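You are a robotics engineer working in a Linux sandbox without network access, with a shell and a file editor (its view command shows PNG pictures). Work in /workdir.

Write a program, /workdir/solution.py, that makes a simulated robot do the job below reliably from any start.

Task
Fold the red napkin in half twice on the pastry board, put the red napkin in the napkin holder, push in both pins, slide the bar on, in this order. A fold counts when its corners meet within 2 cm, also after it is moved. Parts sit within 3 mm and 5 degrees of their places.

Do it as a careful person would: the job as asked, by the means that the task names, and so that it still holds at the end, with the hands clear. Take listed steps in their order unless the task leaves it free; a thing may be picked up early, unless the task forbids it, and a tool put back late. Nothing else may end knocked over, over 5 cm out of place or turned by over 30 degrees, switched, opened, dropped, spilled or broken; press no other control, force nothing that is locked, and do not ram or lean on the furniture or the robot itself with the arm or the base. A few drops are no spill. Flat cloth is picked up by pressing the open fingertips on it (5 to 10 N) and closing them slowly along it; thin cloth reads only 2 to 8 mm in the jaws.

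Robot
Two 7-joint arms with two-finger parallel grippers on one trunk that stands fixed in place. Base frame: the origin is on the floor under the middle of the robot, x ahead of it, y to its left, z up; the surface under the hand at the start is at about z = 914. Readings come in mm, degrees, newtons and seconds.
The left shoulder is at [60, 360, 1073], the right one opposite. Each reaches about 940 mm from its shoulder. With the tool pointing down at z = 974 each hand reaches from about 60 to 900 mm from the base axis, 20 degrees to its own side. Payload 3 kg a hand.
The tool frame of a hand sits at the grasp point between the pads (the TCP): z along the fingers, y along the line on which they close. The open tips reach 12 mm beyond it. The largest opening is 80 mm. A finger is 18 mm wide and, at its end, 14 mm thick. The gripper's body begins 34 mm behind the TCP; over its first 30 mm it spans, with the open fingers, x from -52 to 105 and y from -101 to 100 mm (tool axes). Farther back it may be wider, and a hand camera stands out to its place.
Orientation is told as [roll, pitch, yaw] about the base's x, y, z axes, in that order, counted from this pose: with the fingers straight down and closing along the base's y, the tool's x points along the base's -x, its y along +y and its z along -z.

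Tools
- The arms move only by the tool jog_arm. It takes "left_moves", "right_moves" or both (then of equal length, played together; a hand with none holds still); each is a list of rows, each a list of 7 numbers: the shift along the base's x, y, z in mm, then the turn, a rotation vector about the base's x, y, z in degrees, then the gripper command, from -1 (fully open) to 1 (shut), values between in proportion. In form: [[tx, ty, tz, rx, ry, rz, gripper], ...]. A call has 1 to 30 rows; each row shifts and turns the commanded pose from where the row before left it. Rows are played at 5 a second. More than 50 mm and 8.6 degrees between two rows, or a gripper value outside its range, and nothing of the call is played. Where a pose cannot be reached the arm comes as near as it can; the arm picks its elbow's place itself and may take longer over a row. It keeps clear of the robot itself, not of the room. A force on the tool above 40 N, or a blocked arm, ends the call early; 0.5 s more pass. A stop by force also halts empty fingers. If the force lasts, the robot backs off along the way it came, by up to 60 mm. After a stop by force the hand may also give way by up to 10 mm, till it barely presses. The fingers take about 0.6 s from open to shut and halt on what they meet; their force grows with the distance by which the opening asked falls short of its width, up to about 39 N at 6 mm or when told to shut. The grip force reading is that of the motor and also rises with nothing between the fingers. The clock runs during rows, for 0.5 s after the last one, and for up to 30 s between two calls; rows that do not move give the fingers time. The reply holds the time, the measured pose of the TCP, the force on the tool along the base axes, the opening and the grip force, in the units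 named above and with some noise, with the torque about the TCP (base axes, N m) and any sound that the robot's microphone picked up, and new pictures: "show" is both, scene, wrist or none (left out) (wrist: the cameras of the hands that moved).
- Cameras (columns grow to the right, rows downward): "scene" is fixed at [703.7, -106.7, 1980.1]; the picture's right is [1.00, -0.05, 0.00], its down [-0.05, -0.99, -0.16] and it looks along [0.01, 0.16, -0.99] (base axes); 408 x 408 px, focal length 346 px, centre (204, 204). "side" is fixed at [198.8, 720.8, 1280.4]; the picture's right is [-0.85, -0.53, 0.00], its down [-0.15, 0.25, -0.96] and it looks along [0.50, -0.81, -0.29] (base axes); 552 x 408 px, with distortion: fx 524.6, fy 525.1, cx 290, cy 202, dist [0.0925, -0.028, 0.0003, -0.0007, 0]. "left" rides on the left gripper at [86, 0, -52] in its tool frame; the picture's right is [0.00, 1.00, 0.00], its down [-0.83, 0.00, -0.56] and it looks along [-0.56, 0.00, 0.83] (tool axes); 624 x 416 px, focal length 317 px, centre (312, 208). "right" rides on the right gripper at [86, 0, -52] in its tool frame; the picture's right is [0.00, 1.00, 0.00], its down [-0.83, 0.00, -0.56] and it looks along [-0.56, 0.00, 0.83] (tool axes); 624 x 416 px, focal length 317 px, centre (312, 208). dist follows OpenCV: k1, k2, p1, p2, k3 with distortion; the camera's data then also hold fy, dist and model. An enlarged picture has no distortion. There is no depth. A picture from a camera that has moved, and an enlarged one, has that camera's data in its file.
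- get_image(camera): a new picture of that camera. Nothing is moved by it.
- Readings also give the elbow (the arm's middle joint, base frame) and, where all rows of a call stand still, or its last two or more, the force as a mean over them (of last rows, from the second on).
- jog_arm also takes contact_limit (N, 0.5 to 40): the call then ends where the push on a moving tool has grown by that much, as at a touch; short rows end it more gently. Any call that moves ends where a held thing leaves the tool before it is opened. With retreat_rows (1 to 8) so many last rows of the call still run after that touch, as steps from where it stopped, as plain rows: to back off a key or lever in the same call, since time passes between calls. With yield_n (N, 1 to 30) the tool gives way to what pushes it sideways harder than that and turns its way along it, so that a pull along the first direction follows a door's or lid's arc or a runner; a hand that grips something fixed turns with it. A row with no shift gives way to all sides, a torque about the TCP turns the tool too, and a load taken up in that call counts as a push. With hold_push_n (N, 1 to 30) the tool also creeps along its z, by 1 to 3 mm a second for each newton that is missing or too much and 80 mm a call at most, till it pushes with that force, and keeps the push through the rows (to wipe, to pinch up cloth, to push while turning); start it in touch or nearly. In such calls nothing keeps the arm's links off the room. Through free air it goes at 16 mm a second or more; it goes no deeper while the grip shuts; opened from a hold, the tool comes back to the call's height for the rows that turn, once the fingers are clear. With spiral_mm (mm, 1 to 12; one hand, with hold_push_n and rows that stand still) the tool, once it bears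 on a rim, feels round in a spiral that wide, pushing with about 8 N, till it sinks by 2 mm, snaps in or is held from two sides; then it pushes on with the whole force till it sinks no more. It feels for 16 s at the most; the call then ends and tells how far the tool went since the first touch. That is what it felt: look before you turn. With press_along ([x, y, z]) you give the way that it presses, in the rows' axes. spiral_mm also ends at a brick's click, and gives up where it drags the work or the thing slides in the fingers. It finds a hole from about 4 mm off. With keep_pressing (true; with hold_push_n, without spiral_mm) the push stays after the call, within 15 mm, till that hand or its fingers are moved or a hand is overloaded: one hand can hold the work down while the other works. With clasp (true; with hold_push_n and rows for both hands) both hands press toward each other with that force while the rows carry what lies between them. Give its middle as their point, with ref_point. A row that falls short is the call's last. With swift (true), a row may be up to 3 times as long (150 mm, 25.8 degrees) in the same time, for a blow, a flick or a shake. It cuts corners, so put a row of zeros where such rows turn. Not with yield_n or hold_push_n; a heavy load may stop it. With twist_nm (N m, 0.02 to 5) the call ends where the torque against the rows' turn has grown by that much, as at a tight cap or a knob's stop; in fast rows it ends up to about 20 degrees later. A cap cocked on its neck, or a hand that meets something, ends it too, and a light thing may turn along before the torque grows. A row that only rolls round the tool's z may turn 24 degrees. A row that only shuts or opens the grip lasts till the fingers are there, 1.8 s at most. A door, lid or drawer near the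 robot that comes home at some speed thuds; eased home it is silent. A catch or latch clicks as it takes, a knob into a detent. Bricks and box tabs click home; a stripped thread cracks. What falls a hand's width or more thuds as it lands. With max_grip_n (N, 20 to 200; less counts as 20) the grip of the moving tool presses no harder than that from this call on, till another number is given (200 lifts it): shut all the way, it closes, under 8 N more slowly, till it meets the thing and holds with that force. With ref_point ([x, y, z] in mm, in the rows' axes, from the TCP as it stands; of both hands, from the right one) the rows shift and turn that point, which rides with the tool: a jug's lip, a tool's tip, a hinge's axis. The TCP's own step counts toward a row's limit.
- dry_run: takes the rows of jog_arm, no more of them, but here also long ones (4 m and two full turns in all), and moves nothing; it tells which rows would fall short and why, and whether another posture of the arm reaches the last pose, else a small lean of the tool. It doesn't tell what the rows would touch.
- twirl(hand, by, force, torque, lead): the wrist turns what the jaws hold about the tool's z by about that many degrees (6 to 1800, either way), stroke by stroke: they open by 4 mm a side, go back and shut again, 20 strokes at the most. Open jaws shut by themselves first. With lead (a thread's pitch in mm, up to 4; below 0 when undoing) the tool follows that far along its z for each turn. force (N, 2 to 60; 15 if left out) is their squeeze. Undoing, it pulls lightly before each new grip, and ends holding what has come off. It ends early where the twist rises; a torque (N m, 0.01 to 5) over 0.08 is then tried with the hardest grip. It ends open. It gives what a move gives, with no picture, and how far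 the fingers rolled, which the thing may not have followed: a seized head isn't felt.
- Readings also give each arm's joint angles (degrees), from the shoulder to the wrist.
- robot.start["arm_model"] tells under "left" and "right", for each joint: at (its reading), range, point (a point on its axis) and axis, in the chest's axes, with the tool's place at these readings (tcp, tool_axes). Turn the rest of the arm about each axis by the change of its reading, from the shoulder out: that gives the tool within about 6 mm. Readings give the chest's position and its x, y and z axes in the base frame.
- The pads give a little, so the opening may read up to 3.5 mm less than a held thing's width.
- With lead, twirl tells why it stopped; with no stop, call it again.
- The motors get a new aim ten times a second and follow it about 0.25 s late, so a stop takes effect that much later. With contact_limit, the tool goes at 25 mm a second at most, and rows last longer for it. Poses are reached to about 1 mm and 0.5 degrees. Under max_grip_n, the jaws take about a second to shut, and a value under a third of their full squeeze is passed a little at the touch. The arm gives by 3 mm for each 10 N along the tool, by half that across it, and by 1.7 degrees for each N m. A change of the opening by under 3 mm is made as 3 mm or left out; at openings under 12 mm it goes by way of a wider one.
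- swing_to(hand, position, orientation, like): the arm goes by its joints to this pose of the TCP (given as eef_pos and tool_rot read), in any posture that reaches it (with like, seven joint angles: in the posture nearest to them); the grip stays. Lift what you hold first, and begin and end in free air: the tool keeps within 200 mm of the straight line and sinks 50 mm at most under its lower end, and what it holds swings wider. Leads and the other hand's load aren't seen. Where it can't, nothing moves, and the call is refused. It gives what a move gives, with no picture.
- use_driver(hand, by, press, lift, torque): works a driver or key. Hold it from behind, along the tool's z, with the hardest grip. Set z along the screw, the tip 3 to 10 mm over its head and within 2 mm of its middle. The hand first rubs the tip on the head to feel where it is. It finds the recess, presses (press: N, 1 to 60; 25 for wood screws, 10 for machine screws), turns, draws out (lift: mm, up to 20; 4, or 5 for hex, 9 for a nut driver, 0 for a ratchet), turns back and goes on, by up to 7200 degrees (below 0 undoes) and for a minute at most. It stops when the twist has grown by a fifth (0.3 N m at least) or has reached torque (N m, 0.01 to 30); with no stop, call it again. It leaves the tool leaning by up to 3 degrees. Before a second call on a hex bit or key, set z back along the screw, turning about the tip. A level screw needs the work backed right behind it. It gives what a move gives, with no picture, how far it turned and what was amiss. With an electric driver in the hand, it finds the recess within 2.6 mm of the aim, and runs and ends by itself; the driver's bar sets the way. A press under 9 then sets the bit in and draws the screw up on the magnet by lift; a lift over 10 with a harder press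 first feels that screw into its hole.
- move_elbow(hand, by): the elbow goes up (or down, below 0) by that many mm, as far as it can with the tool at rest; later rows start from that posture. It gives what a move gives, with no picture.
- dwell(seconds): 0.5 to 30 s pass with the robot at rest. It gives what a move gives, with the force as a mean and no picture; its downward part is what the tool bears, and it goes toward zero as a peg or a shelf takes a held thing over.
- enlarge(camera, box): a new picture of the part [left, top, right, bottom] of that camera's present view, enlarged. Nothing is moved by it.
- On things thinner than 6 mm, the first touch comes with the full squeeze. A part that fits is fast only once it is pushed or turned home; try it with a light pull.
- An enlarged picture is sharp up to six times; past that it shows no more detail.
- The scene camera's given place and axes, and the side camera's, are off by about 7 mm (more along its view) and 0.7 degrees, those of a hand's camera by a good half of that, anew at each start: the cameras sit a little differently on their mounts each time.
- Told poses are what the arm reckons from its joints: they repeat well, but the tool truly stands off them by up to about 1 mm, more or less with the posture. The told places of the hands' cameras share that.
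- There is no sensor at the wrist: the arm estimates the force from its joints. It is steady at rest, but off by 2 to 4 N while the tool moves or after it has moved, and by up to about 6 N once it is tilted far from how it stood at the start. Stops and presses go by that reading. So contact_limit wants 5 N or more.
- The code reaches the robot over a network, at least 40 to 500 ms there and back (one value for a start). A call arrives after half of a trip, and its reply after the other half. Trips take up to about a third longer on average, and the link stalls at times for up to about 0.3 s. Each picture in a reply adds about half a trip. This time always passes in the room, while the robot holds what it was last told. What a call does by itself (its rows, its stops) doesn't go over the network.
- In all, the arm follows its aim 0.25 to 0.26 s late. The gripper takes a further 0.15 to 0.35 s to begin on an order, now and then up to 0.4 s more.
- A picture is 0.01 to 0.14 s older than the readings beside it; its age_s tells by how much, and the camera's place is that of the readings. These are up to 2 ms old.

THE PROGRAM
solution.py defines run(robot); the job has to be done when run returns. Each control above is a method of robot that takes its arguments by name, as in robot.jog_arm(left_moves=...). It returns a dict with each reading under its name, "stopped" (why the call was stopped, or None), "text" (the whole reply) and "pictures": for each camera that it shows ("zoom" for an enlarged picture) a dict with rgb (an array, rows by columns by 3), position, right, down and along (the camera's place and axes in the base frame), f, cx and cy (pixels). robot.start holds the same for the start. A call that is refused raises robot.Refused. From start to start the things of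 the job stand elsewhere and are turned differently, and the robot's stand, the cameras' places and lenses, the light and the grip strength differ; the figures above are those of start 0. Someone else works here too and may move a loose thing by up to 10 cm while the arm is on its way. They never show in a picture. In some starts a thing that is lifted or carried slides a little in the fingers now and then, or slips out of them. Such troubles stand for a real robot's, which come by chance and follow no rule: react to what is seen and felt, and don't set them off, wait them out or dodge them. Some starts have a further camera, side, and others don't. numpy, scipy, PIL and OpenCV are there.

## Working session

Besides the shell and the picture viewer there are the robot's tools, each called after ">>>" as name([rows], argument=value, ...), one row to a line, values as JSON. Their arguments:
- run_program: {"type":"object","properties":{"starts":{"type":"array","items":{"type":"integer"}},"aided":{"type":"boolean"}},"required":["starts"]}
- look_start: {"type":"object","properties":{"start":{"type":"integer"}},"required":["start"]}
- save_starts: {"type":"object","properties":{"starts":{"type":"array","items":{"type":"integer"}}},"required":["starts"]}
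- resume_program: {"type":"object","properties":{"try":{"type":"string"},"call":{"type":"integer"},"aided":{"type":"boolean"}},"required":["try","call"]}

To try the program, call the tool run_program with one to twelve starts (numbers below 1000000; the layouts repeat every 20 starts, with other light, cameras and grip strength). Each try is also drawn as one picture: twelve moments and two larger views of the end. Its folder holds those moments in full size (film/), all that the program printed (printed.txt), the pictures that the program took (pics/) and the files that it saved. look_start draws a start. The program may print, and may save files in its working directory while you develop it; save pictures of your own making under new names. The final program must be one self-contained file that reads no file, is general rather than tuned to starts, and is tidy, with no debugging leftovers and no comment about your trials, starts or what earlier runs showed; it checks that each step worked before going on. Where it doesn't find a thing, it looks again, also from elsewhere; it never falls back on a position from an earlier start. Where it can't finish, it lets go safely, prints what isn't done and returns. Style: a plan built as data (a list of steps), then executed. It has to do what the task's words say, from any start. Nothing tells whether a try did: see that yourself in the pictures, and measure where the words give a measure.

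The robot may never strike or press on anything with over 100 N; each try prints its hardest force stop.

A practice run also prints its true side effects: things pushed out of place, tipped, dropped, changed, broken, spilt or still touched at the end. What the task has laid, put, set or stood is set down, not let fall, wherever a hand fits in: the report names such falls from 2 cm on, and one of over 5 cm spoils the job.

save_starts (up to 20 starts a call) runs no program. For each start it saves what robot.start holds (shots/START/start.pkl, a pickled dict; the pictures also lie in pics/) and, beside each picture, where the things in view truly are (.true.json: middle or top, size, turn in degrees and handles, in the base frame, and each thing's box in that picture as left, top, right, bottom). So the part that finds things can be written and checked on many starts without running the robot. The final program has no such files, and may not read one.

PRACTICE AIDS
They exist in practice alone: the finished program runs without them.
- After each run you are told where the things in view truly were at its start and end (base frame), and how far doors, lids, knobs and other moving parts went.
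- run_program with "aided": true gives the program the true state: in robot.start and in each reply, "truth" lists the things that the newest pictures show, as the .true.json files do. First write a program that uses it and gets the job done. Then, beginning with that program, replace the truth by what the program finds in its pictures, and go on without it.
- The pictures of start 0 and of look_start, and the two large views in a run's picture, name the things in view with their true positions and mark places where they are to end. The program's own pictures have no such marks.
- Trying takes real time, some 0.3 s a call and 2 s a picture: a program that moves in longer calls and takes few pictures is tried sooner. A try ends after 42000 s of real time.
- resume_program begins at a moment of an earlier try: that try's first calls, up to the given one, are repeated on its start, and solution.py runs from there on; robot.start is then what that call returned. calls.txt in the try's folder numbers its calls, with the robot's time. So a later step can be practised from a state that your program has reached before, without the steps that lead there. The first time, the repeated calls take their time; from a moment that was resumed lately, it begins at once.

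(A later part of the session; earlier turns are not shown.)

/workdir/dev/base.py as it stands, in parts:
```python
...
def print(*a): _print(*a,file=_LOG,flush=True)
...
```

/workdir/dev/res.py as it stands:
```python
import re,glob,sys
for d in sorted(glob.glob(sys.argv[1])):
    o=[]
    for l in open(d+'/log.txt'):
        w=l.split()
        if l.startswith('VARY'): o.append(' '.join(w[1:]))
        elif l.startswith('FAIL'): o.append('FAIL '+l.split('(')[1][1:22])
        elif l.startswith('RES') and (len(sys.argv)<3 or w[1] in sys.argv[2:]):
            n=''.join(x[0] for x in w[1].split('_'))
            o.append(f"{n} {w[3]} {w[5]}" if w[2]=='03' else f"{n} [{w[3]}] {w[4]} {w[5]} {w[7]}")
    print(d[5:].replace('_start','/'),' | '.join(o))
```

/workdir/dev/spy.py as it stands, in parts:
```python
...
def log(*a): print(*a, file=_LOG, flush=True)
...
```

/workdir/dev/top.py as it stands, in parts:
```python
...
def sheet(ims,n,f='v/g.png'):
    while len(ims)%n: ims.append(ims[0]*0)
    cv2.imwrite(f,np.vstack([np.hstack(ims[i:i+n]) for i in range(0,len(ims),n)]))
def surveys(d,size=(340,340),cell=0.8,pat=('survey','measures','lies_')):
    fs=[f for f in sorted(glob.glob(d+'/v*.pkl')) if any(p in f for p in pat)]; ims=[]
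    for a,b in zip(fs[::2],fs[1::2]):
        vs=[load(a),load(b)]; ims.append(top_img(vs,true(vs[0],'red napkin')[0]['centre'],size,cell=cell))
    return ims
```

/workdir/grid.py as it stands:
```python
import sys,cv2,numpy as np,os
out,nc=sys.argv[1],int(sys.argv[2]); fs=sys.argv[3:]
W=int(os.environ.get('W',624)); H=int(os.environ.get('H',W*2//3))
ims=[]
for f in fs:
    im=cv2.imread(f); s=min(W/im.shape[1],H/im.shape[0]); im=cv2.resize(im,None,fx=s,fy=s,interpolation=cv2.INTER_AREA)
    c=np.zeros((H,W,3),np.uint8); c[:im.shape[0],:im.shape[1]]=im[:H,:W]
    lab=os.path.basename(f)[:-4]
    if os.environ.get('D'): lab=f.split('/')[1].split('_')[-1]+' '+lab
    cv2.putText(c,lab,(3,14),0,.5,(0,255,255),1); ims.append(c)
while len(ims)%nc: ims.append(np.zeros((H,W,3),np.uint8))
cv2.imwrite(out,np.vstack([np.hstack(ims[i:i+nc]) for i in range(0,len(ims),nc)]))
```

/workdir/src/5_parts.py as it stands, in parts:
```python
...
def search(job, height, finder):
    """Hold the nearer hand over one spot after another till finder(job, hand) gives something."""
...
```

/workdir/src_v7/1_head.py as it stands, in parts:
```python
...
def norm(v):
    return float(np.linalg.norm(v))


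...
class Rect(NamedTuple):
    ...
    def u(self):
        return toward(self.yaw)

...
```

```bash
cd /workdir && D=1 W=390 python3 grid.py v/g.png 4 runs/052_start105/s_{fold_once,p045,p047,p049,fold_again}.png runs/052_start106/s_{p024,p026,p028,p030,fold_once,p045,fold_again}.png && grep -v "view\|T pin\|T brass\|T weight\|T bottle" runs/052_start106/log.txt | sed -n '/ACT fold_once/,/RES fold_again/p' | cut -c1-190
```

```text
ACT fold_once
  #19 t=30.6/7 | l 728,89.4,983.6 r0,0,-90 F0.4,-0.8,-0.9 g40.0 | r 729.9,-105.6,983.3 r0,0,90 F1,1.3,0.9 g40.0  
    = agreement 0.9
  #21 t=32.5/6 | l 727.9,90,943.7 r0,0,-90 F-0.6,-0.9,-1.3 g40.0 | r 729.5,-106,943.4 r0,0,90 F0.5,0.8,0.8 g40.0  
  #22 t=34.1/12 | l 728,90.1,939.6 r0,0,-90 F-2.3,0.1,5.6 g40.0 | r 729.9,-105.5,939.3 r0,0,90 F-1.8,-0.4,8.2 g40.0  
  #23 t=40.2/80 | l 728.4,89.4,939.6 r0,0,-90 F-0.6,-2,5.9 g1.6 | r 730,-105.6,939.3 r-0,-0,90 F0.1,1.1,6.9 g2.0  
  #24 t=41.7/34 | l 727.7,90.2,955.7 r0,0,-90 F-0.3,-0.8,-0.6 g1.6 | r 730,-106,955.8 r0,-0,90 F1.1,1.3,0.1 g2.0  
      T red napkin 590,139,915 605,-157,915 858,-153,927 836,131,927 top 957.0 open 0.84
HELD f [1.6, 2.0] 03 -246,8,-12 12 -253,-4,-12 32 -22,284,0 z -11,-11,1,1
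  #26 t=45.9/72 | l 813.5,72.4,1079.4 r12,0,-90 F0.6,-2,-0.9 g1.6 | r 813.9,-130.6,1078.5 r-12,-0,90 F1.1,3.4,0.4 g2.0  
      T red napkin 814,122,933 818,-172,932 826,-165,930 816,100,940 top 1080.0 open 0.11
HELD f [1.6, 2.0] 03 -2,22,-7 12 -8,-7,2 32 -10,265,10 z 7,6,4,14
  #28 t=48.8/36 | l 747.6,73.1,1053 r4,0,-90 F-1.1,-3,-1.1 g1.6 | r 748.7,-130.4,1052.8 r-4,0,90 F0.1,4.5,0 g2.0  
      T red napkin 777,125,927 789,-172,927 793,-170,927 775,104,928 top 1054.0 open 0.19
HELD f [1.6, 2.0] 03 2,21,-1 12 -4,-2,0 32 -18,274,1 z 1,1,1,2
  #30 t=53.2/40 | l 638.8,72.4,946.5 r12,-0,-90 F0.3,-2.8,0.7 g1.6 | r 639.9,-130.6,945.6 r-12,0,90 F1.2,3,0 g2.0  
      T red napkin 763,128,927 774,-169,927 779,-167,927 759,107,928 top 952.0 open 0.48
HELD f [1.6, 2.0] 03 4,21,-1 12 -5,-2,0 32 -20,274,1 z 1,1,1,2
  #32 t=55.6/25 | l 638.8,73.5,945.2 r12,0,-90 F-0.9,-0.5,-0.4 g49.8 | r 639.7,-130.5,945.1 r-12,0,90 F1.4,1.3,-0.5 g50.2  
  #33 t=57.5/24 | l 626.9,73.5,995.4 r12,0,-90 F-0.2,0.6,-1.4 g49.8 | r 627.5,-130.7,995.3 r-12,0,90 F1.2,1,2.1 g50.2  
      T red napkin 763,128,927 775,-170,927 778,-168,927 762,111,928 top 947.0 open 0.51
RES fold_once 03 1,17,-1 12 -3,-2,0
ACT measures
  #35 t=60.0/7 | l 700.2,130.4,1129.4 r0,0,-90 F-0.4,-0.7,-0.6 g80.0 | r 701.4,-130.2,1129.4 r0,-0,90 F1.1,1.2,0.7 g80.0  
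    = find_board [808,-36 yaw 0.0 350x350]
    = napkin_rect [699.1,-24.2 yaw 2.2 145x298]
GOAL measures True [699.1,-24.2 yaw 2.2 145x298]
STEP fold the napkin in half again call 37
ACT measures
GOAL measures False [699.1,-24.2 yaw 2.2 145x298]
ACT fold_again
  #38 t=65.3/10 | l 600.5,330.3,1089.8 r0,0,-90 F-0.3,-0.8,-0.2 g80.0 | r 709.9,-22.8,971.8 r0,0,2 F1,0.9,0.3 g80.0  
    = agreement 0.8
  #40 t=67.3/9 | r 710.2,-23.4,943 r0,0,2 F0.8,0.8,0.9 g80.0  
  #41 t=68.8/24 | r 710.4,-23.2,940 r0,-0,2 F-1.3,0.2,9.6 g80.0  
  #42 t=74.7/120 | r 711,-23.1,940 r0,-0,2 F1.3,1.5,8.6 g36.6  
  #43 t=76.0/24 | r 709.9,-22.8,942.6 r-0,0,2 F0.5,1.2,0.1 g36.4  
  #44 t=77.7/19 | r 709.9,-22.8,942.6 r-0,0,2 F0.3,1,0.2 g2.8  
  #45 t=80.7/42 | r 709.4,-23.1,1052.6 r-0,0,2 F0.2,2.1,-1.1 g2.8  
      T red napkin 773,-5,927 775,-46,927 778,-51,927 740,-13,937 top 1068.0 open 0.13
HELD f [2.8] 03 33,8,-10 12 -3,5,0 32 -38,38,10 z 1,1,1,11
  #47 t=85.4/41 | r 722.8,-71.5,1050.5 r0,0,9 F0.5,1.6,-0.1 g2.8  
      T red napkin 783,-38,927 781,-41,927 787,-45,927 748,-50,936 top 1067.0 open 0.08
HELD f [2.8] 03 35,12,-9 12 -6,4,0 32 -39,-5,9 z 1,1,1,10
  #49 t=89.5/54 | r 740.3,-171.1,946.9 r12,-0,9 F0.2,-0.1,4 g3.2  
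      T red napkin 782,-40,929 781,-44,928 787,-48,927 751,-60,930 top 962.0 open 0.23
HELD f [3.2] 03 31,20,-1 12 -6,4,1 32 -36,-12,3 z 3,2,1,4
  #51 t=92.1/33 | r 738.7,-170.1,945.8 r12,-0,9 F0.1,2.4,3.3 g50.0  
  #52 t=93.8/28 | r 740.7,-182.9,994.1 r12,-0,9 F1.6,1.8,-0.3 g50.4  
      T red napkin 782,-45,929 781,-49,928 787,-53,927 752,-60,930 top 959.0 open 0.26
      T pastry board 807,-43,926 y-89.0
RES fold_again spread 36 -5,8,2 -6,4,1 0,0,0 -35,-7,3
```

View /workdir/v/g.png

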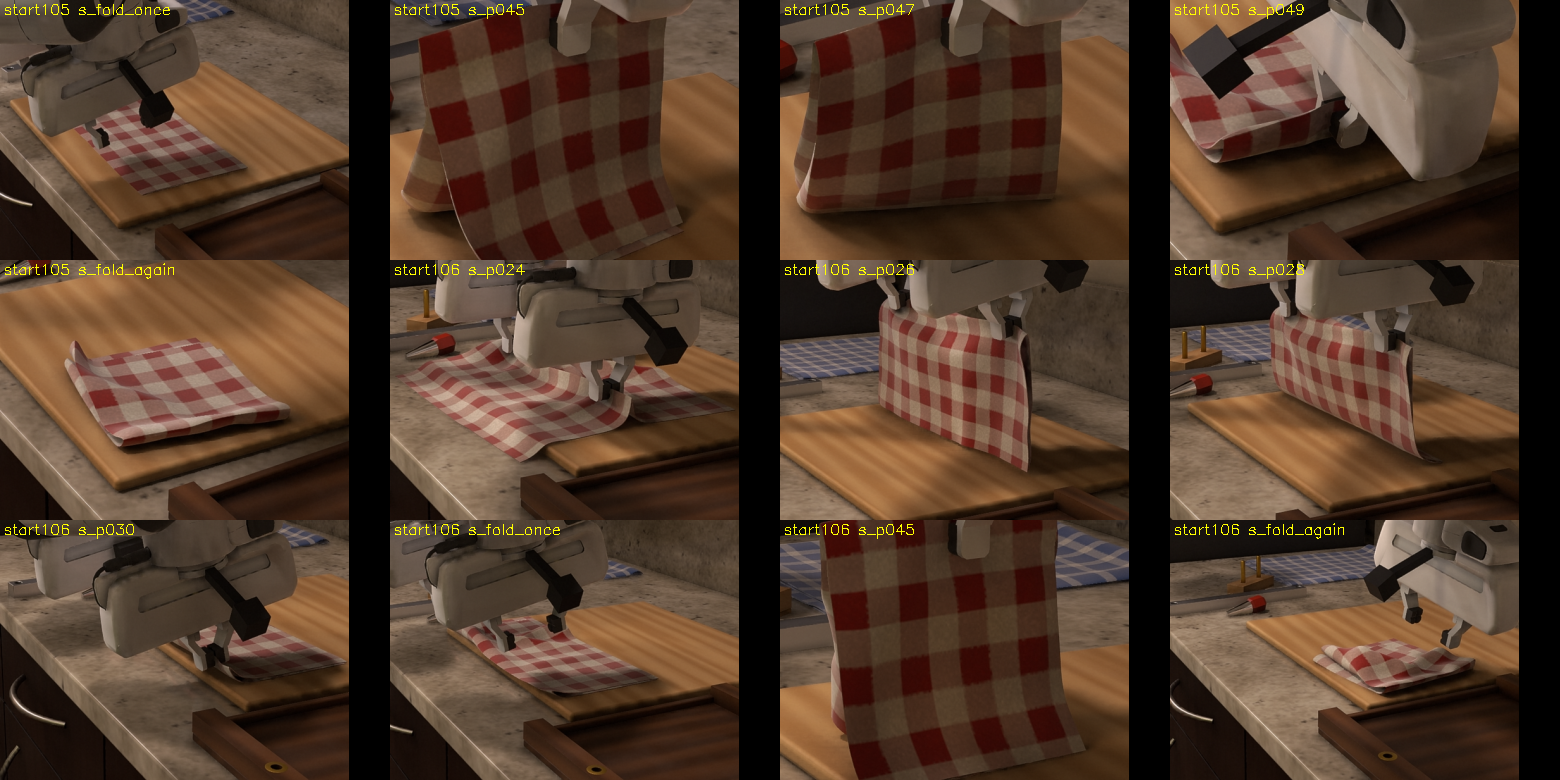

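```bash
cd /workdir && cat > dev/g2.py <<'EOF'
import re,glob,sys
for d in sorted(sum([glob.glob(a) for a in sys.argv[1:]],[])):
    try: L=open(d+'/log.txt').read().splitlines()
    except: continue
    o=[];act=None
    for i,l in enumerate(L):
        if l.startswith('ACT'): act=l.split()[1]; n=0
        if l.startswith('HELD'):
            n+=1
            if n==1:
                g=re.search(r'\[(.*?)\]',l).group(1).replace(' ','')
                o.append(f"{act[5:6] if act[0]=='f' else 'c'} g{g}")
                if act=='fold_again':
                    m=re.search(r'03 (\S+) 12 (\S+)',l); o[-1]+=f" in{float(m.group(1).split(',')[1])-float(m.group(2).split(',')[1]):.0f}"
        if l.startswith('RES'):
            w=l.split(); o.append(f"{w[3]} {w[5]} |" if w[2]=='03' else f"[{w[3]}] |")
    if o: print(d[5:].replace('_start','/'),' '.join(o))
EOF
python3 dev/g2.py 'runs/03[3-9]*' 'runs/04*' 'runs/05*' | cut -c1-130
```

```text
Traceback (most recent call last):
  File "/workdir/dev/g2.py", line 11, in <module>
    g=re.search(r'\[(.*?)\]',l).group(1).replace(' ','')
      ^^^^^^^^^^^^^^^^^^^^^^^^^^^^^^^
AttributeError: 'NoneType' object has no attribute 'group'
```

```bash
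cd /workdir && cat dev/lib.py dev/top.py; ls runs/052_start106/v0[1-5]*.png
```

```text
import sys,pickle,glob,time
exec(''.join(open(f).read() for f in sorted(glob.glob('/workdir/src/[0-9]_*.py'))).replace('    if bar is None','    global BEST; BEST=(best,bar)\n    if bar is None'))
np.set_printoptions(precision=1,suppress=True,linewidth=200)
def load(f):
    d=pickle.load(open(f,'rb')); v=View(*d['args']); v.truth=d['truth'] or []; v.board=d['board'] and Rect(*d['board']); v.holder=d['holder'] and Rect(*d['holder']); v.pose=d['args'][1]; v.name=f.split('start')[1][:-4]; return v
def true(v,n,k='centre'): return [t for t in v.truth if t['name']==n and k in t]
def tr(f,*a,**k):
    try: return f(*a,**k)
    except Failed as e: return None
exec(open('/workdir/dev/lib.py').read())
def top_img(views,c,size=(360,360),z=930,cell=0.7):
    a,b=np.meshgrid(np.arange(size[1]/2,-size[1]/2,-cell),np.arange(size[0]/2,-size[0]/2,-cell))
    P=np.dstack([c[0]+b,c[1]+a,np.full(a.shape,z)])
    out=np.zeros(P.shape,np.uint8); best=np.full(a.shape,np.inf)
    for v in views:
        u,w=v.pixel(P).astype(np.float32).transpose(2,0,1)
        im=cv2.remap(v.rgb,u,w,cv2.INTER_CUBIC); seen=cv2.remap(np.ones(v.rgb.shape[:2],np.uint8) if len(views)==1 else v.clear,u,w,cv2.INTER_NEAREST)>0
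        d=np.where(seen,np.linalg.norm(P-v.eye,axis=2),np.inf); out[d<best]=im[d<best]; best=np.minimum(best,d)
    out=np.clip(out*(200/np.percentile(out,98)),0,255).astype(np.uint8)[:,:,::-1].copy()
    for v in views:
        for t in true(v,'red napkin','own_corners'):
            for k,p in enumerate(t['own_corners']):
                q=(int((c[1]+size[1]/2-p[1])/cell),int((c[0]+size[0]/2-p[0])/cell))
                cv2.circle(out,q,2,[(255,0,0),(0,255,0),(0,255,255),(255,0,255)][k],-1)
    cv2.putText(out,views[0].name,(2,12),0,.45,(255,255,255),1)
    return out
def sheet(ims,n,f='v/g.png'):
    while len(ims)%n: ims.append(ims[0]*0)
    cv2.imwrite(f,np.vstack([np.hstack(ims[i:i+n]) for i in range(0,len(ims),n)]))
def surveys(d,size=(340,340),cell=0.8,pat=('survey','measures','lies_')):
    fs=[f for f in sorted(glob.glob(d+'/v*.pkl')) if any(p in f for p in pat)]; ims=[]
    for a,b in zip(fs[::2],fs[1::2]):
        vs=[load(a),load(b)]; ims.append(top_img(vs,true(vs[0],'red napkin')[0]['centre'],size,cell=cell))
    return ims
runs/052_start106/v011_calibrate_l.png
runs/052_start106/v012_calibrate_r.png
runs/052_start106/v014_measures_l.png
runs/052_start106/v015_measures_r.png
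runs/052_start106/v017_measures_l.png
runs/052_start106/v018_measures_r.png
runs/052_start106/v020_fold_once_r.png
runs/052_start106/v036_measures_l.png
runs/052_start106/v037_measures_r.png
runs/052_start106/v039_fold_again_r.png
runs/052_start106/v055_measures_l.png
runs/052_start106/v056_measures_r.png
runs/052_start106/v058_look_for_holder_r.png
```

```bash
cd /workdir && sed -i "s/if l.startswith('HELD'):/if l.startswith('HELD') and '[' in l:/" dev/g2.py && python3 dev/g2.py 'runs/03[3-9]*' 'runs/04*' 'runs/05*' | cut -c1-130; cat > /tmp/a.py <<'EOF'
exec(open('/workdir/dev/top.py').read())
a=surveys('runs/052_start106',size=(360,360),cell=0.9); b=surveys('runs/052_start105',size=(360,360),cell=0.9)
sheet(a[:4]+b[:3],4)
EOF
python3 /tmp/a.py
```

```text
033/20 -3,2,0 -3,3,0 | [13] | [17] |
033/21 -4,2,0 -3,2,0 | [44] | [8] |
033/23 -3,2,0 -3,3,0 | [15] | [17] |
033/26 -4,1,0 -2,2,0 | [19] | [7] |
033/27 -4,4,0 -3,5,0 | [61] | [64] |
033/29 -3,1,0 -3,2,0 | [15] | [15] |
033/31 -4,2,0 -4,3,0 | [13] | [14] |
033/33 -4,2,0 -3,3,0 | [20] | [15] |
033/34 -4,2,-1 -3,3,0 | [13] | [18] |
033/35 -3,1,0 -3,3,0 | [39] | [16] |
033/37 -3,1,0 -4,2,0 | [19] | [19] |
033/39 -3,1,0 -4,3,0 | [16] | [16] |
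034/20 -5,1,-1 -3,4,0 | [42] | [42] | [42] |
034/21 -5,3,0 -2,3,0 | [7] | [5] |
034/23 -3,3,-1 -3,4,0 | [8] | [24] |
034/26 -64,9,0 0,17,0 | [58] | [54] |
034/27 -4,4,0 -2,5,0 | [11] | [17] |
034/29 -2,1,-1 -2,2,0 | [11] | [22] |
034/31 -3,1,0 -4,3,0 | [7] | [14] | [27] |
034/33 -4,2,0 -4,3,0 | [19] | [94] |
034/34 -3,2,-1 -3,3,0 | [11] | [17] | [28] | [30] |
034/35 -2,2,0 -2,4,0 | [14] | [18] |
034/37 -3,1,0 -4,3,0 | [20] | [91] |
034/39 -3,2,0 -3,3,0 | [10] | [27] |
035/34 [17] |
036/34 [30] |
037/34 [9] |
038/26 o g1.8,1.8 -12,6,0 -1,6,0 |
039/40 o g2.0,2.0 -3,1,-1 -5,1,0 | a g2.7 in-16 [14] | c g2.3 [14] |
039/41 o g1.9,1.9 -4,2,0 -4,2,0 | a g2.6 in-4 [8] | c g2.6 [7] |
039/42 o g1.7,1.7 -4,1,0 -5,1,0 | a g2.6 in2 [29] | c g6.6 [29] | [29] |
039/44 o g2.1,2.1 -2,0,-1 -2,3,0 | a g3.1 in-15 [6] | c g3.1 [5] | [5] |
039/45 o g2.1,2.0 -2,1,0 -3,2,0 | a g2.8 in-16 [5] | c g2.2 [6] | [6] |
039/46 o g2.0,2.0 -3,2,0 -4,2,0 | a g3.0 in-22 [16] | c g3.0 [13] | [13] |
039/48 o g1.8,1.8 -4,3,0 -4,3,0 | a g2.4 in-19 [11] | c g7.7 [11] | c g6.3 [10] |
039/50 o g1.8,1.8 -3,1,0 -4,3,0 | a g2.5 in-4 [10] | c g0.0 [10] | c g0.0 [9] | c g6.3 [9] |
039/52 o g2.0,2.0 -3,1,0 -4,1,0 | a g3.2 in-21 [17] | c g4.3 [15] | [15] |
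039/54 o g1.8,1.8 -3,1,-1 -5,2,0 | a g2.5 in1 [11] | c g2.5 [11] | [11] |
039/56 o g2.0,2.0 -5,1,0 -4,2,0 | a g2.7 in-17 [21] | c g4.7 [17] | [17] |
039/66 o g1.7,1.7 -2,1,0 -4,2,0 | a g2.7 in-20 [7] | c g2.7 [7] |
040/50 c g4.0 [9] |
041/33 o g2.0,2.0 -3,1,0 -3,2,0 | a g2.6 in-1 [14] | c g2.6 [12] |
041/37 o g1.8,1.8 -2,1,0 -3,3,0 | a g3.1 in-17 [6] | c g3.0 [5] |
041/40 o g2.0,2.0 -3,1,0 -4,2,0 | a g2.7 in-21 [8] | c g2.7 [7] |
041/42 o g1.7,1.7 -2,-1,-1 -5,1,0 | a g11.6 in-5 [38] | c g2.0 [37] |
041/46 o g2.0,2.0 -3,2,0 -4,2,0 | a g3.2 in-20 [8] | c g3.2 [8] |
041/48 o g1.8,1.8 -4,2,0 -4,3,0 | a g2.4 in-5 [8] | c g7.3 [13] |
041/52 o g2.0,2.0 -4,2,0 -4,3,0 | a g2.6 in-9 [8] | c g4.6 [6] |
041/56 o g2.0,2.0 -3,2,0 -3,2,0 | a g2.7 in-20 [9] | c g2.7 [7] |
041/60 o g2.1,1.8 -3,0,0 -4,2,0 | a g2.8 in-19 [10] | c g4.5 [8] |
041/62 o g1.8,2.0 -4,1,0 -4,2,0 | a g2.9 in-18 [10] | c g7.1 [7] |
041/67 o g2.2,2.2 -3,2,0 -3,4,0 | a g2.4 in-3 [12] | c g3.3 [10] |
041/71 o g1.9,1.9 -3,2,0 -4,3,0 | a g2.5 in-19 [7] | c g5.9 [7] |
043/42 a g2.6 in9 [30] |
044/42 a g3.0 in-14 [10] |
045/42 a g3.0 in-11 [6] |
052/105 o g1.8,2.1 -3,1,0 -3,4,-1 | a g2.3 in23 [32] | [32] | [32] | c g2.0 [31] |
052/106 o g1.6,2.0 1,17,-1 -3,-2,0 | a g2.8 in3 [36] | [37] | c g6.2 [38] |
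052/107 o g1.9,1.9 -3,2,0 -4,3,0 | a g2.7 in-14 [8] | c g2.7 [8] |
052/108 o g1.7,1.7 -4,1,0 -4,2,0 | a g2.7 in-10 [8] | c g2.7 [7] |
052/111 o g1.8,1.8 -2,1,0 -3,2,0 | a g2.8 in-12 [5] | c g3.0 [5] |
052/112 o g2.2,1.9 -3,1,0 -3,2,0 | a g3.3 in-20 [10] | c g7.0 [8] |
052/113 o g2.0,2.0 -3,2,0 -5,2,0 | a g3.1 in-17 [8] | c g5.5 [5] |
052/116 o g2.0,1.9 -2,1,0 -4,1,0 | a g2.9 in-18 [6] | c g3.1 [5] |
052/117 o g1.7,2.0 -2,1,0 -3,3,-1 | a g2.6 in-12 [7] | c g3.3 [6] |
052/122 o g2.1,1.8 -3,0,0 -4,2,0 | a g2.7 in-20 [8] | c g2.7 [8] |
052/125 o g2.0,1.7 -2,1,-1 -3,3,0 | a g2.6 in-7 [11] | c g7.3 [8] |
052/145 o g1.6,1.6 -2,1,0 -3,3,0 | a g2.8 in-16 [6] | c g2.5 [6] |
```

View /workdir/v/g.png

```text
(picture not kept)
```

```bash
cd /workdir && for v in src_v3 src_v4 src_v5 src_v6; do echo == $v; sed -n '/^def gather/,/^def hang/p' $v/4_cloth.py | sed -n '3,$p' | head -9; done; cat > dev/g3.py <<'EOF'
import re,glob,sys,numpy as np
def nums(s): return np.array([float(x) for x in s.split(',')])
for d in sorted(sum([glob.glob(a) for a in sys.argv[1:]],[])):
    try: L=open(d+'/log.txt').read().splitlines()
    except: continue
    o=[];act=None;C=None
    for i,l in enumerate(L):
        if l.startswith('ACT'): act=l.split()[1]; n=0
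        if 'T red napkin' in l: C=np.array([nums(x) for x in l.split()[3:7]])
        if l.startswith('  #') and act in('fold_once','fold_again') and C is not None:
            n+=1
            if n==3:
                P={m[0]:nums(m[1]) for m in re.findall(r'\| (\w) (\S+)',l)}
                if act=='fold_once' and len(P)==2:
                    for h,a,b,c in (('l',3,0,2),('r',2,1,3)):
                        w=(C[c]-C[a])[:2]; w/=np.linalg.norm(w); u=np.array([w[1],-w[0]]); u*=-np.sign(u[0])
                        e=(C[b]-C[a])[:2]; e/=np.linalg.norm(e); q=(P[h]-C[a])[:2]
                        o.append(f"{h} {149-q@u:+.0f} in{abs(e[0]*q[1]-e[1]*q[0]):.0f}")
                elif act=='fold_again':
                    a,b=(C[0]+C[3])/2,(C[1]+C[2])/2; w=(a-b)[:2]; w/=np.linalg.norm(w); q=(P['r']-(a+b)/2)[:2]
                    o.append(f"y{q@w:+.1f} x{q@[w[1],-w[0]]:.0f}")
            if act=='fold_again' and 3<=n<=9:
                m=re.search(r'r \S+,(\S+) r\S+ F\S+,(\S+) g(\S+)',l)
                if m and float(m[1])<950 and float(m[3])<70 and n<10: o.append(f"{float(m[1])-900:.1f}/{m[2]}/{m[3]}")
        if l.startswith('HELD') and act=='fold_again' and n<10:
            n=99; m=re.search(r'03 (\S+) 12 (\S+)',l); o.append(f"in{nums(m[1])[1]-nums(m[2])[1]:.0f}")
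        if l.startswith('RES') and 'fold' in l:
            w=l.split(); o.append(f"{w[3]} |" if w[2]=='03' else f"[{w[3]}] |")
    if o: print(d[5:].replace('_start','/'),' '.join(o))
EOF
python3 dev/g3.py 'runs/034_start26' 'runs/03[8-9]*' 'runs/04*' 'runs/05*' | cut -c1-150
```

```text
== src_v3
== src_v4
== src_v5
== src_v6
    arms = job.arms
    touch = arms.press(dict.fromkeys(hands, 9), BOARD_TOP + 1)
    arms.play({h: [arms.aim[h]] * 15 for h in hands}, open_to=28)
    arms.move({h: (at(arms.aim[h][0], touch[h] + 9), None) for h in hands}, step=6)
    arms.jaws(hands, 0)


def hang_and_lay(job, way, grips, legs):
034/26 l +6 in48 r +5 in46 -64,9,0 | y-0.1 x-58 40.7/8.6/27.5 49.3/-1.7/27.1 49.4/-1.3/2.4 in2 [58] |
038/26 l +6 in48 r +6 in46 -12,6,0 |
039/40 l +5 in47 r +4 in47 -3,1,-1 | y-0.2 x-73 40.0/7.2/26.9 45.6/-1.7/26.5 45.7/-1.6/2.7 in-16 [14] |
039/41 l +4 in45 r +4 in48 -4,2,0 | y+0.3 x-74 39.0/8.9/27.4 46.0/-2.1/27.4 45.9/-2.1/2.6 in-4 [8] |
039/42 l +5 in49 r +1 in45 -4,1,0 | y-2.5 x-72 39.1/8.7/28.1 47.2/-1.4/27.4 47.3/-0.9/2.6 in2 [29] |
039/44 l -0 in47 r +1 in50 -2,0,-1 | y-1.3 x-74 39.8/7.6/26.9 47.7/-1.1/26.6 47.8/-1/3.1 in-15 [6] |
039/45 l +1 in46 r +1 in46 -2,1,0 | y+1.6 x-73 39.6/8.4/26.7 47.6/-0.7/26.6 47.4/-0.3/2.8 in-16 [5] |
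039/46 l +4 in48 r +5 in46 -3,2,0 | y-1.3 x-73 39.9/5.4/27.5 47.8/-0.7/27.2 47.9/-1/3.0 in-22 [16] |
039/48 l +1 in47 r +2 in47 -4,3,0 | y-0.4 x-71 39.9/9.3/28.0 48.0/1.4/27.6 48.0/1.9/2.4 in-19 [11] |
039/50 l +0 in47 r +0 in47 -3,1,0 | y-0.4 x-74 40.5/8.6/26.4 48.0/-1.2/29.1 49.8/2.6/2.5 in-4 [10] |
039/52 l +4 in46 r +4 in47 -3,1,0 | y+0.5 x-72 39.8/7.2/27.8 46.5/-0.5/27.5 46.6/-0.7/3.2 in-21 [17] |
039/54 l +5 in47 r +5 in47 -3,1,-1 | y-1.7 x-72 39.6/7.9/27.2 47.5/-0.9/26.8 47.8/-0.3/2.5 in1 [11] |
039/56 l +5 in46 r +3 in46 -5,1,0 | y-0.0 x-72 39.9/8.5/26.9 46.9/-0.1/26.9 47.0/0/2.7 in-17 [21] |
039/66 l +5 in47 r +5 in46 -2,1,0 | y+0.6 x-72 39.8/11/27.2 45.9/1/26.9 46.3/1.1/2.7 in-20 [7] |
041/33 l +1 in45 r +2 in47 -3,1,0 | y-0.4 x-71 40.1/11.7/28.4 46.2/0/28.1 46.2/0/2.6 in-1 [14] |
041/37 l -0 in46 r +0 in48 -2,1,0 | y+1.1 x-73 39.6/8.2/27.1 46.8/-1.7/27.0 46.6/-1.7/3.1 in-17 [6] |
041/40 l +5 in46 r +5 in48 -3,1,0 | y+2.1 x-72 39.7/10.1/26.5 44.9/-1.1/26.1 44.9/-1/2.7 in-21 [8] |
041/42 l +6 in48 r +2 in45 -2,-1,-1 | y-0.9 x-71 38.9/7.1/27.7 46.5/-1.2/27.1 46.9/-1.3/11.6 in-5 [38] |
041/46 l +4 in48 r +4 in45 -3,2,0 | y-0.8 x-73 39.8/9/26.8 46.9/-1.3/26.2 47.9/-0.7/3.2 in-20 [8] |
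041/48 l +1 in47 r +2 in47 -4,2,0 | y-0.1 x-73 40.0/9.6/28.0 47.1/-1.2/27.3 47.6/2.7/2.4 in-5 [8] |
041/52 l +4 in46 r +5 in47 -4,2,0 | y-0.4 x-73 39.9/10.3/27.8 46.6/-0.7/27.3 47.6/1.4/2.6 in-9 [8] |
041/56 l +4 in46 r +3 in47 -3,2,0 | y+1.2 x-71 39.9/8.4/26.9 45.9/-1.1/26.5 46.7/0/2.7 in-20 [9] |
041/60 l +5 in48 r +5 in46 -3,0,0 | y-0.9 x-71 40.3/9.2/27.3 47.3/0.8/26.9 46.8/1.3/2.8 in-19 [10] |
041/62 l +2 in46 r +1 in47 -4,1,0 | y+1.0 x-73 39.7/8.1/27.1 47.7/-0.7/26.8 47.5/-0.7/2.9 in-18 [10] |
041/67 l +2 in48 r +2 in46 -3,2,0 | y-1.3 x-72 39.9/7.7/27.5 47.8/-1/27.1 48.1/-0.6/2.4 in-3 [12] |
041/71 l -0 in46 r -0 in47 -3,2,0 | y-0.2 x-73 39.6/6.6/28.3 47.8/-0.1/27.9 48.8/0.8/2.5 in-19 [7] |
043/42 y-0.9 x-72 39.4/8.3/39.6 47.6/1.1/39.3 48.3/3.6/2.6 in9 [30] |
044/42 y-0.9 x-72 39.0/8.7/36.0 39.9/0.7/35.6 40.1/1.1/3.0 [10] |
045/42 y-1.1 x-61 39.1/11.8/39.3 46.4/0.7/38.9 46.4/0.9/3.0 [6] |
052/105 l -0 in47 r -0 in46 -3,1,0 | y-1.5 x-63 39.6/9.5/38.0 41.7/-0.1/37.6 41.8/0.2/2.3 in23 [32] | [32] | y-141.4 x-10 [32] | y-141.4 x-10
052/106 l +6 in46 r +6 in46 1,17,-1 | y+4.4 x-59 40.0/8.6/36.6 42.6/0.1/36.4 42.6/0.2/2.8 in3 [36] |
052/107 l -0 in45 r +0 in47 -3,2,0 | y-1.7 x-61 40.3/8.3/38.1 43.7/-2.7/37.5 43.8/-2.3/2.7 in-14 [8] |
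052/108 l +1 in45 r +2 in47 -4,1,0 | y+0.3 x-61 39.7/8.3/37.7 43.2/1.5/37.4 44.1/1.8/2.7 in-10 [8] |
052/111 l +1 in47 r +1 in45 -2,1,0 | y-0.4 x-62 40.0/8.2/37.5 43.7/-0.8/37.2 43.8/-0.3/2.8 in-12 [5] |
052/112 l +3 in46 r +4 in47 -3,1,0 | y+1.0 x-63 40.0/9.5/37.7 42.5/0.3/37.4 42.6/0.4/3.3 in-20 [10] |
052/113 l -2 in45 r -0 in47 -3,2,0 | y+1.3 x-64 39.7/7.6/37.1 43.4/-2.1/36.7 43.6/-1.9/3.1 in-17 [8] |
052/116 l +3 in48 r +1 in45 -2,1,0 | y-1.5 x-63 39.4/9.4/37.6 41.6/-0.3/37.2 42.8/0.1/2.9 in-18 [6] |
052/117 l +1 in48 r +2 in45 -2,1,0 | y-1.1 x-63 39.6/10.3/38.0 41.7/-1.3/37.6 42.0/0.2/2.6 in-12 [7] |
052/122 l +4 in46 r +2 in47 -3,0,0 | y+0.0 x-62 40.0/5.2/37.5 44.6/-2.7/37.5 45.1/-2.5/2.7 in-20 [8] |
052/125 l +1 in45 r +0 in47 -2,1,-1 | y+0.7 x-62 39.9/7.9/37.6 43.1/-1.5/38.0 44.7/1/2.6 in-7 [11] |
052/145 l +0 in45 r +1 in47 -2,1,0 | y+1.3 x-63 40.4/7.2/36.0 43.5/-1.8/37.8 43.6/-1.6/2.8 in-16 [6] |
```

```bash
cd /workdir && for r in $(ls runs | cut -d_ -f1 | sort -u); do n=$(ls -d runs/${r}_* | wc -l); v=$(grep -h ^VARY runs/${r}_*/log.txt 2>/dev/null | cut -c6-60 | sort | uniq -c | awk '{$1=$1};1' | head -6 | tr '\n' ';'); echo "$r n=$n $v" | cut -c1-200; done; python3 dev/res.py 'runs/02[4-9]*' fold_again | cut -c1-100 | head -50;  python3 dev/res.py 'runs/03[0-2]*' fold_again | cut -c1-100 | head -30
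```

```text
015 n=6 1 11 -2.5;1 2 1.5;1 3 -2.5;1 5 -2.5;1 6 1.5;1 8 1.5;
016 n=12 1 0 40 1;1 10 40 2;1 12 40 1;1 13 30 1;1 14 40 2;1 15 30 2;
017 n=1 
018 n=12 
019 n=12 2 27 36;2 27 42;2 31 36;2 31 42;2 36 36;2 36 42;
020 n=1 
021 n=4 
022 n=1 
023 n=4 
024 n=4 
025 n=1 
026 n=12 1 15 18 0;1 15 18 1;1 15 18 2;1 15 40 0;1 15 40 1;1 15 40 2;
027 n=1 
028 n=1 
029 n=1 
030 n=1 
031 n=1 
032 n=12 4 0;4 1;4 2;
033 n=12 2 0 shallow;2 0 steep;2 1 shallow;2 1 steep;2 2 shallow;2 2 steep;
034 n=12 2 0 -6;2 0 0;2 1 -6;2 1 0;2 2 -6;2 2 0;
035 n=1 
036 n=1 
037 n=1 
038 n=1 
039 n=12 
040 n=1 
041 n=12 
042 n=1 
043 n=1 
044 n=1 
045 n=1 
046 n=1 
047 n=1 
048 n=1 
049 n=1 
050 n=12 
051 n=1 
052 n=12 
024/26 fa -63,-91,0 53,-130,0 | FAIL the napkin does not l | fa -63,-91,0 53,-130,0 | FAIL the napki
024/27 fa -69,-75,-1 55,-109,0 | FAIL the napkin does not l | fa -69,-75,-1 55,-109,0 | FAIL the nap
024/29 fa -67,-115,0 39,-138,0 | FAIL the napkin does not l | fa -67,-115,0 39,-138,0 | FAIL the nap
024/34 fa -51,-94,0 58,-117,0 | FAIL the napkin does not l | fa -51,-94,0 58,-117,0 | FAIL the napki
025/29 FAIL a hand fell short of 
026/20 25 18 0 | fa -4,2,0 -83,-98,-20
026/21 25 40 1 | fa -4,2,0 -14,-103,-4
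026/23 15 40 2 | fa -3,2,0 -76,-109,-3
026/26 15 18 0 | fa -2,2,0 -31,-95,-4
026/27 25 18 1 | fa [96] 7,-10,-5 -37,-89,-3 10,-14,-5
026/29 25 40 2 | fa -4,3,0 -76,-110,0 | FAIL the napkin does not l | fa -4,3,0 -76,-110,0 | FAIL the
026/31 15 40 0 | fa -6,12,-1 59,-160,-3 | FAIL the napkin does not l | fa -6,12,-1 59,-160,-3 | FAIL
026/33 15 18 1 | fa [96] 8,-14,-4 -22,-93,-1 13,-19,-3
026/34 25 18 2 | fa -3,2,-1 -73,-122,3
026/35 25 40 0 | fa -3,2,0 -71,-90,-1
026/37 15 40 1 | fa -2,3,0 -43,-93,11
026/39 15 18 2 | fa -4,5,-1 -81,-103,-8
027/23 fa [36] 14,-24,-1 10,-21,2 18,-31,0
028/23 FAIL a hand fell short of 
029/23 
030/23 
031/23 
032/20 0 | FAIL a hand fell short of  | fa [34] -7,27,0 -5,0,0 -6,33,4 | FAIL the napkin does not l 
032/21 1 | FAIL a hand fell short of  | fa [32] -10,17,-2 -9,13,-2 -8,31,-2 | FAIL the napkin does n
032/23 2 | fa [58] -4,2,1 -52,25,2 -8,7,1
032/26 0 | FAIL a hand fell short of  | fa [27] 5,21,-10 0,15,-13 1,27,-2 | FAIL the napkin does not
032/27 1 | fa [27] -11,10,-2 -25,10,-4 -11,11,-1
032/29 2 | fa [30] 14,27,1 7,26,1 17,13,4
032/31 0 | fa [14] -3,5,2 -13,6,1 -5,7,3
032/33 1 | fa [72] 60,29,1 25,46,0 65,30,0
032/34 2 | FAIL a hand fell short of  | fa [26] 2,6,0 -6,5,0 1,26,4
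032/35 0 | fa [43] -14,41,-1 -10,10,0 -3,18,1 | FAIL the napkin does not l | fa [43] -14,41,-1 -10,1
032/37 1 | fa [23] -10,19,1 -15,17,0 3,4,2
032/39 2 | fa [45] 24,14,4 -6,42,1 28,13,2
```

```bash
cd /workdir && python3 dev/g3.py 'runs/03[2-4]*' 2>&1 | sed 's/l [+-].*0 | y/y/' | cut -c1-90 | head -40; grep -v "view\|T pin\|T brass\|T weight\|T bottle" runs/043_start42/log.txt | cut -c1-120 | head -24
```

```text
032/20 y-164.0 x-81
032/21 y+2.2 x-66 40.1/9.4/27.4 47.5/1.2/27.0 47.4/1.3/2.8 [32] | [59] | y-203.6 x-39 [59]
032/23 l -0 in46 r -0 in48 -3,-2,-1 | y-22.0 x-43 39.9/8.3/27.4 48.2/-1/27.2 48.4/-0.9/2.4
032/26 l +6 in49 r +5 in47 -1,3,-1 | y+0.9 x-64 40.0/7.7/27.5 47.0/-2.6/27.3 47.3/-2.1/2.4
032/27 l -1 in46 r +0 in47 -3,-1,-1 | y-5.0 x-56 39.9/9/26.7 46.7/-1.5/26.2 46.8/-1.4/2.6 
032/29 l -2 in49 r -1 in45 -2,-2,-2 | y-0.7 x-64 40.2/7/27.6 48.0/0.3/27.3 48.2/0.7/2.4 46
032/31 y-12.2 x-52 39.9/7.4/27.8 46.7/-0.5/27.5 46.8/-0.3/2.9 45.7/0/2.9 [14] |
032/33 y-6.2 x-67 39.9/10.1/28.1 48.0/0.7/28.4 48.4/0.9/2.6 47.8/5.6/2.6 [72] |
032/34 y-1.6 x-66 40.5/6.9/27.9 47.4/-0.3/27.7 47.9/0.2/2.5 [26] |
032/35 l +1 in47 r +1 in46 -3,0,-1 | y-1.9 x-64 39.6/8.6/27.8 46.1/-0.9/27.0 46.4/-0.1/2.6
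032/37 y-0.4 x-66 39.5/7/27.7 46.4/-0.6/27.2 46.6/-0.5/2.4 [23] |
032/39 l -1 in46 r -1 in46 -3,-6,-1 | y-1.1 x-67 38.9/7.5/27.5 46.5/-1.5/27.4 46.5/-1.4/2.
033/20 y+1.4 x-71 40.6/6.8/27.7 47.7/0/27.5 47.5/0.1/2.7 in-2 [13] |
033/21 y+1.6 x-73 39.9/8.8/27.6 48.3/1.3/27.2 47.8/1.2/2.8 in-7 [44] |
033/23 y+1.2 x-72 39.5/9.9/27.0 47.2/-1.6/26.8 47.5/-1.1/2.4 in-5 [15] |
033/26 y-0.4 x-72 40.0/8.4/27.5 47.2/-1.7/27.3 47.2/-1.7/3.1 in-1 [19] |
033/27 y-1.3 x-73 39.9/6.3/27.0 46.9/-1.1/26.7 47.6/0.8/2.4 in-7 [61] |
033/29 y+1.4 x-71 40.1/7.7/27.6 47.9/0.2/27.6 47.9/0.3/2.8 in-1 [15] |
033/31 y-1.8 x-73 40.0/7.8/27.8 46.6/-0.7/27.2 47.6/0.1/2.6 in5 [13] |
033/33 y+1.2 x-73 39.9/10.7/27.4 47.0/1.5/27.4 46.9/1.6/2.6 in2 [20] |
033/34 l +4 in46 r +6 in48 -4,2,-1 | y+1.4 x-73 40.4/7.1/27.5 48.2/-1.2/27.4 48.2/-1.1/3.1
033/35 y-2.2 x-74 39.3/8.3/28.1 47.5/-0.9/27.3 47.8/-0.2/2.6 in-7 [39] |
033/37 y+0.1 x-73 39.7/8.3/27.6 47.8/-1.4/27.4 47.7/-1.3/2.9 in-10 [19] |
033/39 y+0.2 x-72 38.8/8.7/27.0 45.8/-1.4/26.5 46.8/1.1/2.6 in2 [16] |
034/20 l +5 in46 r +5 in48 -5,1,-1 | y+0.8 x-74 42.3/9/27.4 in22 [42] | [42] | y-169.6 x-1
034/21 y+1.2 x-74 40.3/9.1/27.2 47.1/0.6/26.8 48.5/1.4/2.6 in-11 [7] |
034/23 l -0 in47 r -1 in47 -3,3,-1 | y+0.5 x-73 39.9/8.2/27.8 48.1/-0.9/27.6 48.8/1.3/2.4 
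034/26 y-0.1 x-58 40.7/8.6/27.5 49.3/-1.7/27.1 49.4/-1.3/2.4 in2 [58] |
034/27 y-0.5 x-74 40.1/10.5/26.6 47.2/-0.2/26.4 47.5/0.5/2.6 in-13 [11] |
034/29 l -2 in49 r -2 in45 -2,1,-1 | y-1.9 x-71 40.1/7.7/27.6 47.2/-1.1/26.9 47.4/-0.6/2.4
034/31 y-0.5 x-74 39.8/7.6/28.2 47.0/-0.5/27.5 47.3/0.9/2.6 in-10 [7] |
034/33 y+0.9 x-73 39.8/12/28.4 44.5/1.7/28.1 45.5/1.6/2.6 in-23 [19] |
034/34 l +5 in46 r +6 in48 -3,2,-1 | y-0.3 x-74 41.6/10.7/27.7 47.0/-0.6/27.5 47.1/-0.5/3.
034/35 y-1.3 x-72 39.9/6.5/27.3 46.8/-0.9/26.8 47.6/0.7/2.6 in-5 [14] |
034/37 y+1.7 x-72 39.4/7.5/27.8 46.6/-0.7/27.7 47.6/-0.9/2.9 in-13 [20] |
034/39 y-0.1 x-73 39.4/8.4/27.2 46.5/-0.8/26.9 46.2/-0.8/2.7 in-22 [10] |
      T red napkin 766,164,927 762,-132,927 767,-133,927 768,165,928 top 938.0 open 0.53
      T pastry board 792,6,926 y-91.0
      T napkin holder 690,-300,922 y0.0
STEP p call 0
ACT fold_again
  #1 t=58.3/6 | l 700.1,129.4,1129.2 r0,0,-90 F-1.5,0.1,0.6 g79.9 | r 699.1,-128.9,1130.7 r1,-0,90 F1.7,0.3,-0.9 g79.9  
    = find_board [793.9,5.3 yaw -0.3 350x350]
    = napkin_rect [693.7,14.9 yaw -1.0 148x297]
  #4 t=63.3/7 | l 600.4,329.7,1089.2 r0,-0,-90 F-1,-0.5,1.4 g79.9 | r 693.1,15.8,972.9 r0,0,-1 F0.2,1.1,0.4 g79.9  
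    = agreement 0.8
  #6 t=65.2/3 | r 693.4,15.7,944 r0,0,-1 F-0.7,0,-0.1 g79.9  
  #7 t=66.6/9 | r 693.6,15.9,939.2 r0,-0,-1 F-0.5,-0.4,6.2 g79.9  
  #8 t=67.6/10 | r 693.7,16,939.2 r0,-0,-1 F-1.3,-0.8,8.6 g79.9  
  #9 t=71.8/41 | r 693.9,15,939.4 r0,-0,-1 F0.9,-0.1,8.3 g39.6  
  #10 t=73.2/20 | r 693.5,15.3,947.6 r0,0,-1 F1.3,1.6,1.1 g39.3  
  #11 t=74.6/15 | r 693.8,15.4,948.3 r0,0,-1 F1.1,1.7,3.6 g2.6  
  #12 t=77.5/53 | r 693,15.2,1056.9 r0,0,-1 F0.6,1.1,-0.1 g2.6  
      T red napkin 760,48,927 759,-27,927 766,-16,927 763,50,927 top 1066.0 open 0.16
HELD f [2.6] 03 -3,-2,0 12 -7,-11,0 32 -3,66,0 z 1,1,1,1
  #14 t=82.0/44 | r 695.6,-29.5,1052.6 r0,0,10 F0.7,0.6,0.1 g2.6  
      T red napkin 758,18,927 739,7,927 769,0,927 764,14,927 top 1061.0 open 0.11
HELD f [2.6] 03 -6,4,0 12 -30,7,0 32 -5,14,0 z 1,1,1,1
  #16 t=86.0/41 | r 713.6,-128.1,948.3 r12,-0,10 F2.2,0.4,4.7 g3.3  
      T red napkin 755,12,929 739,-2,927 769,-2,927 760,9,929 top 955.0 open 0.24
```

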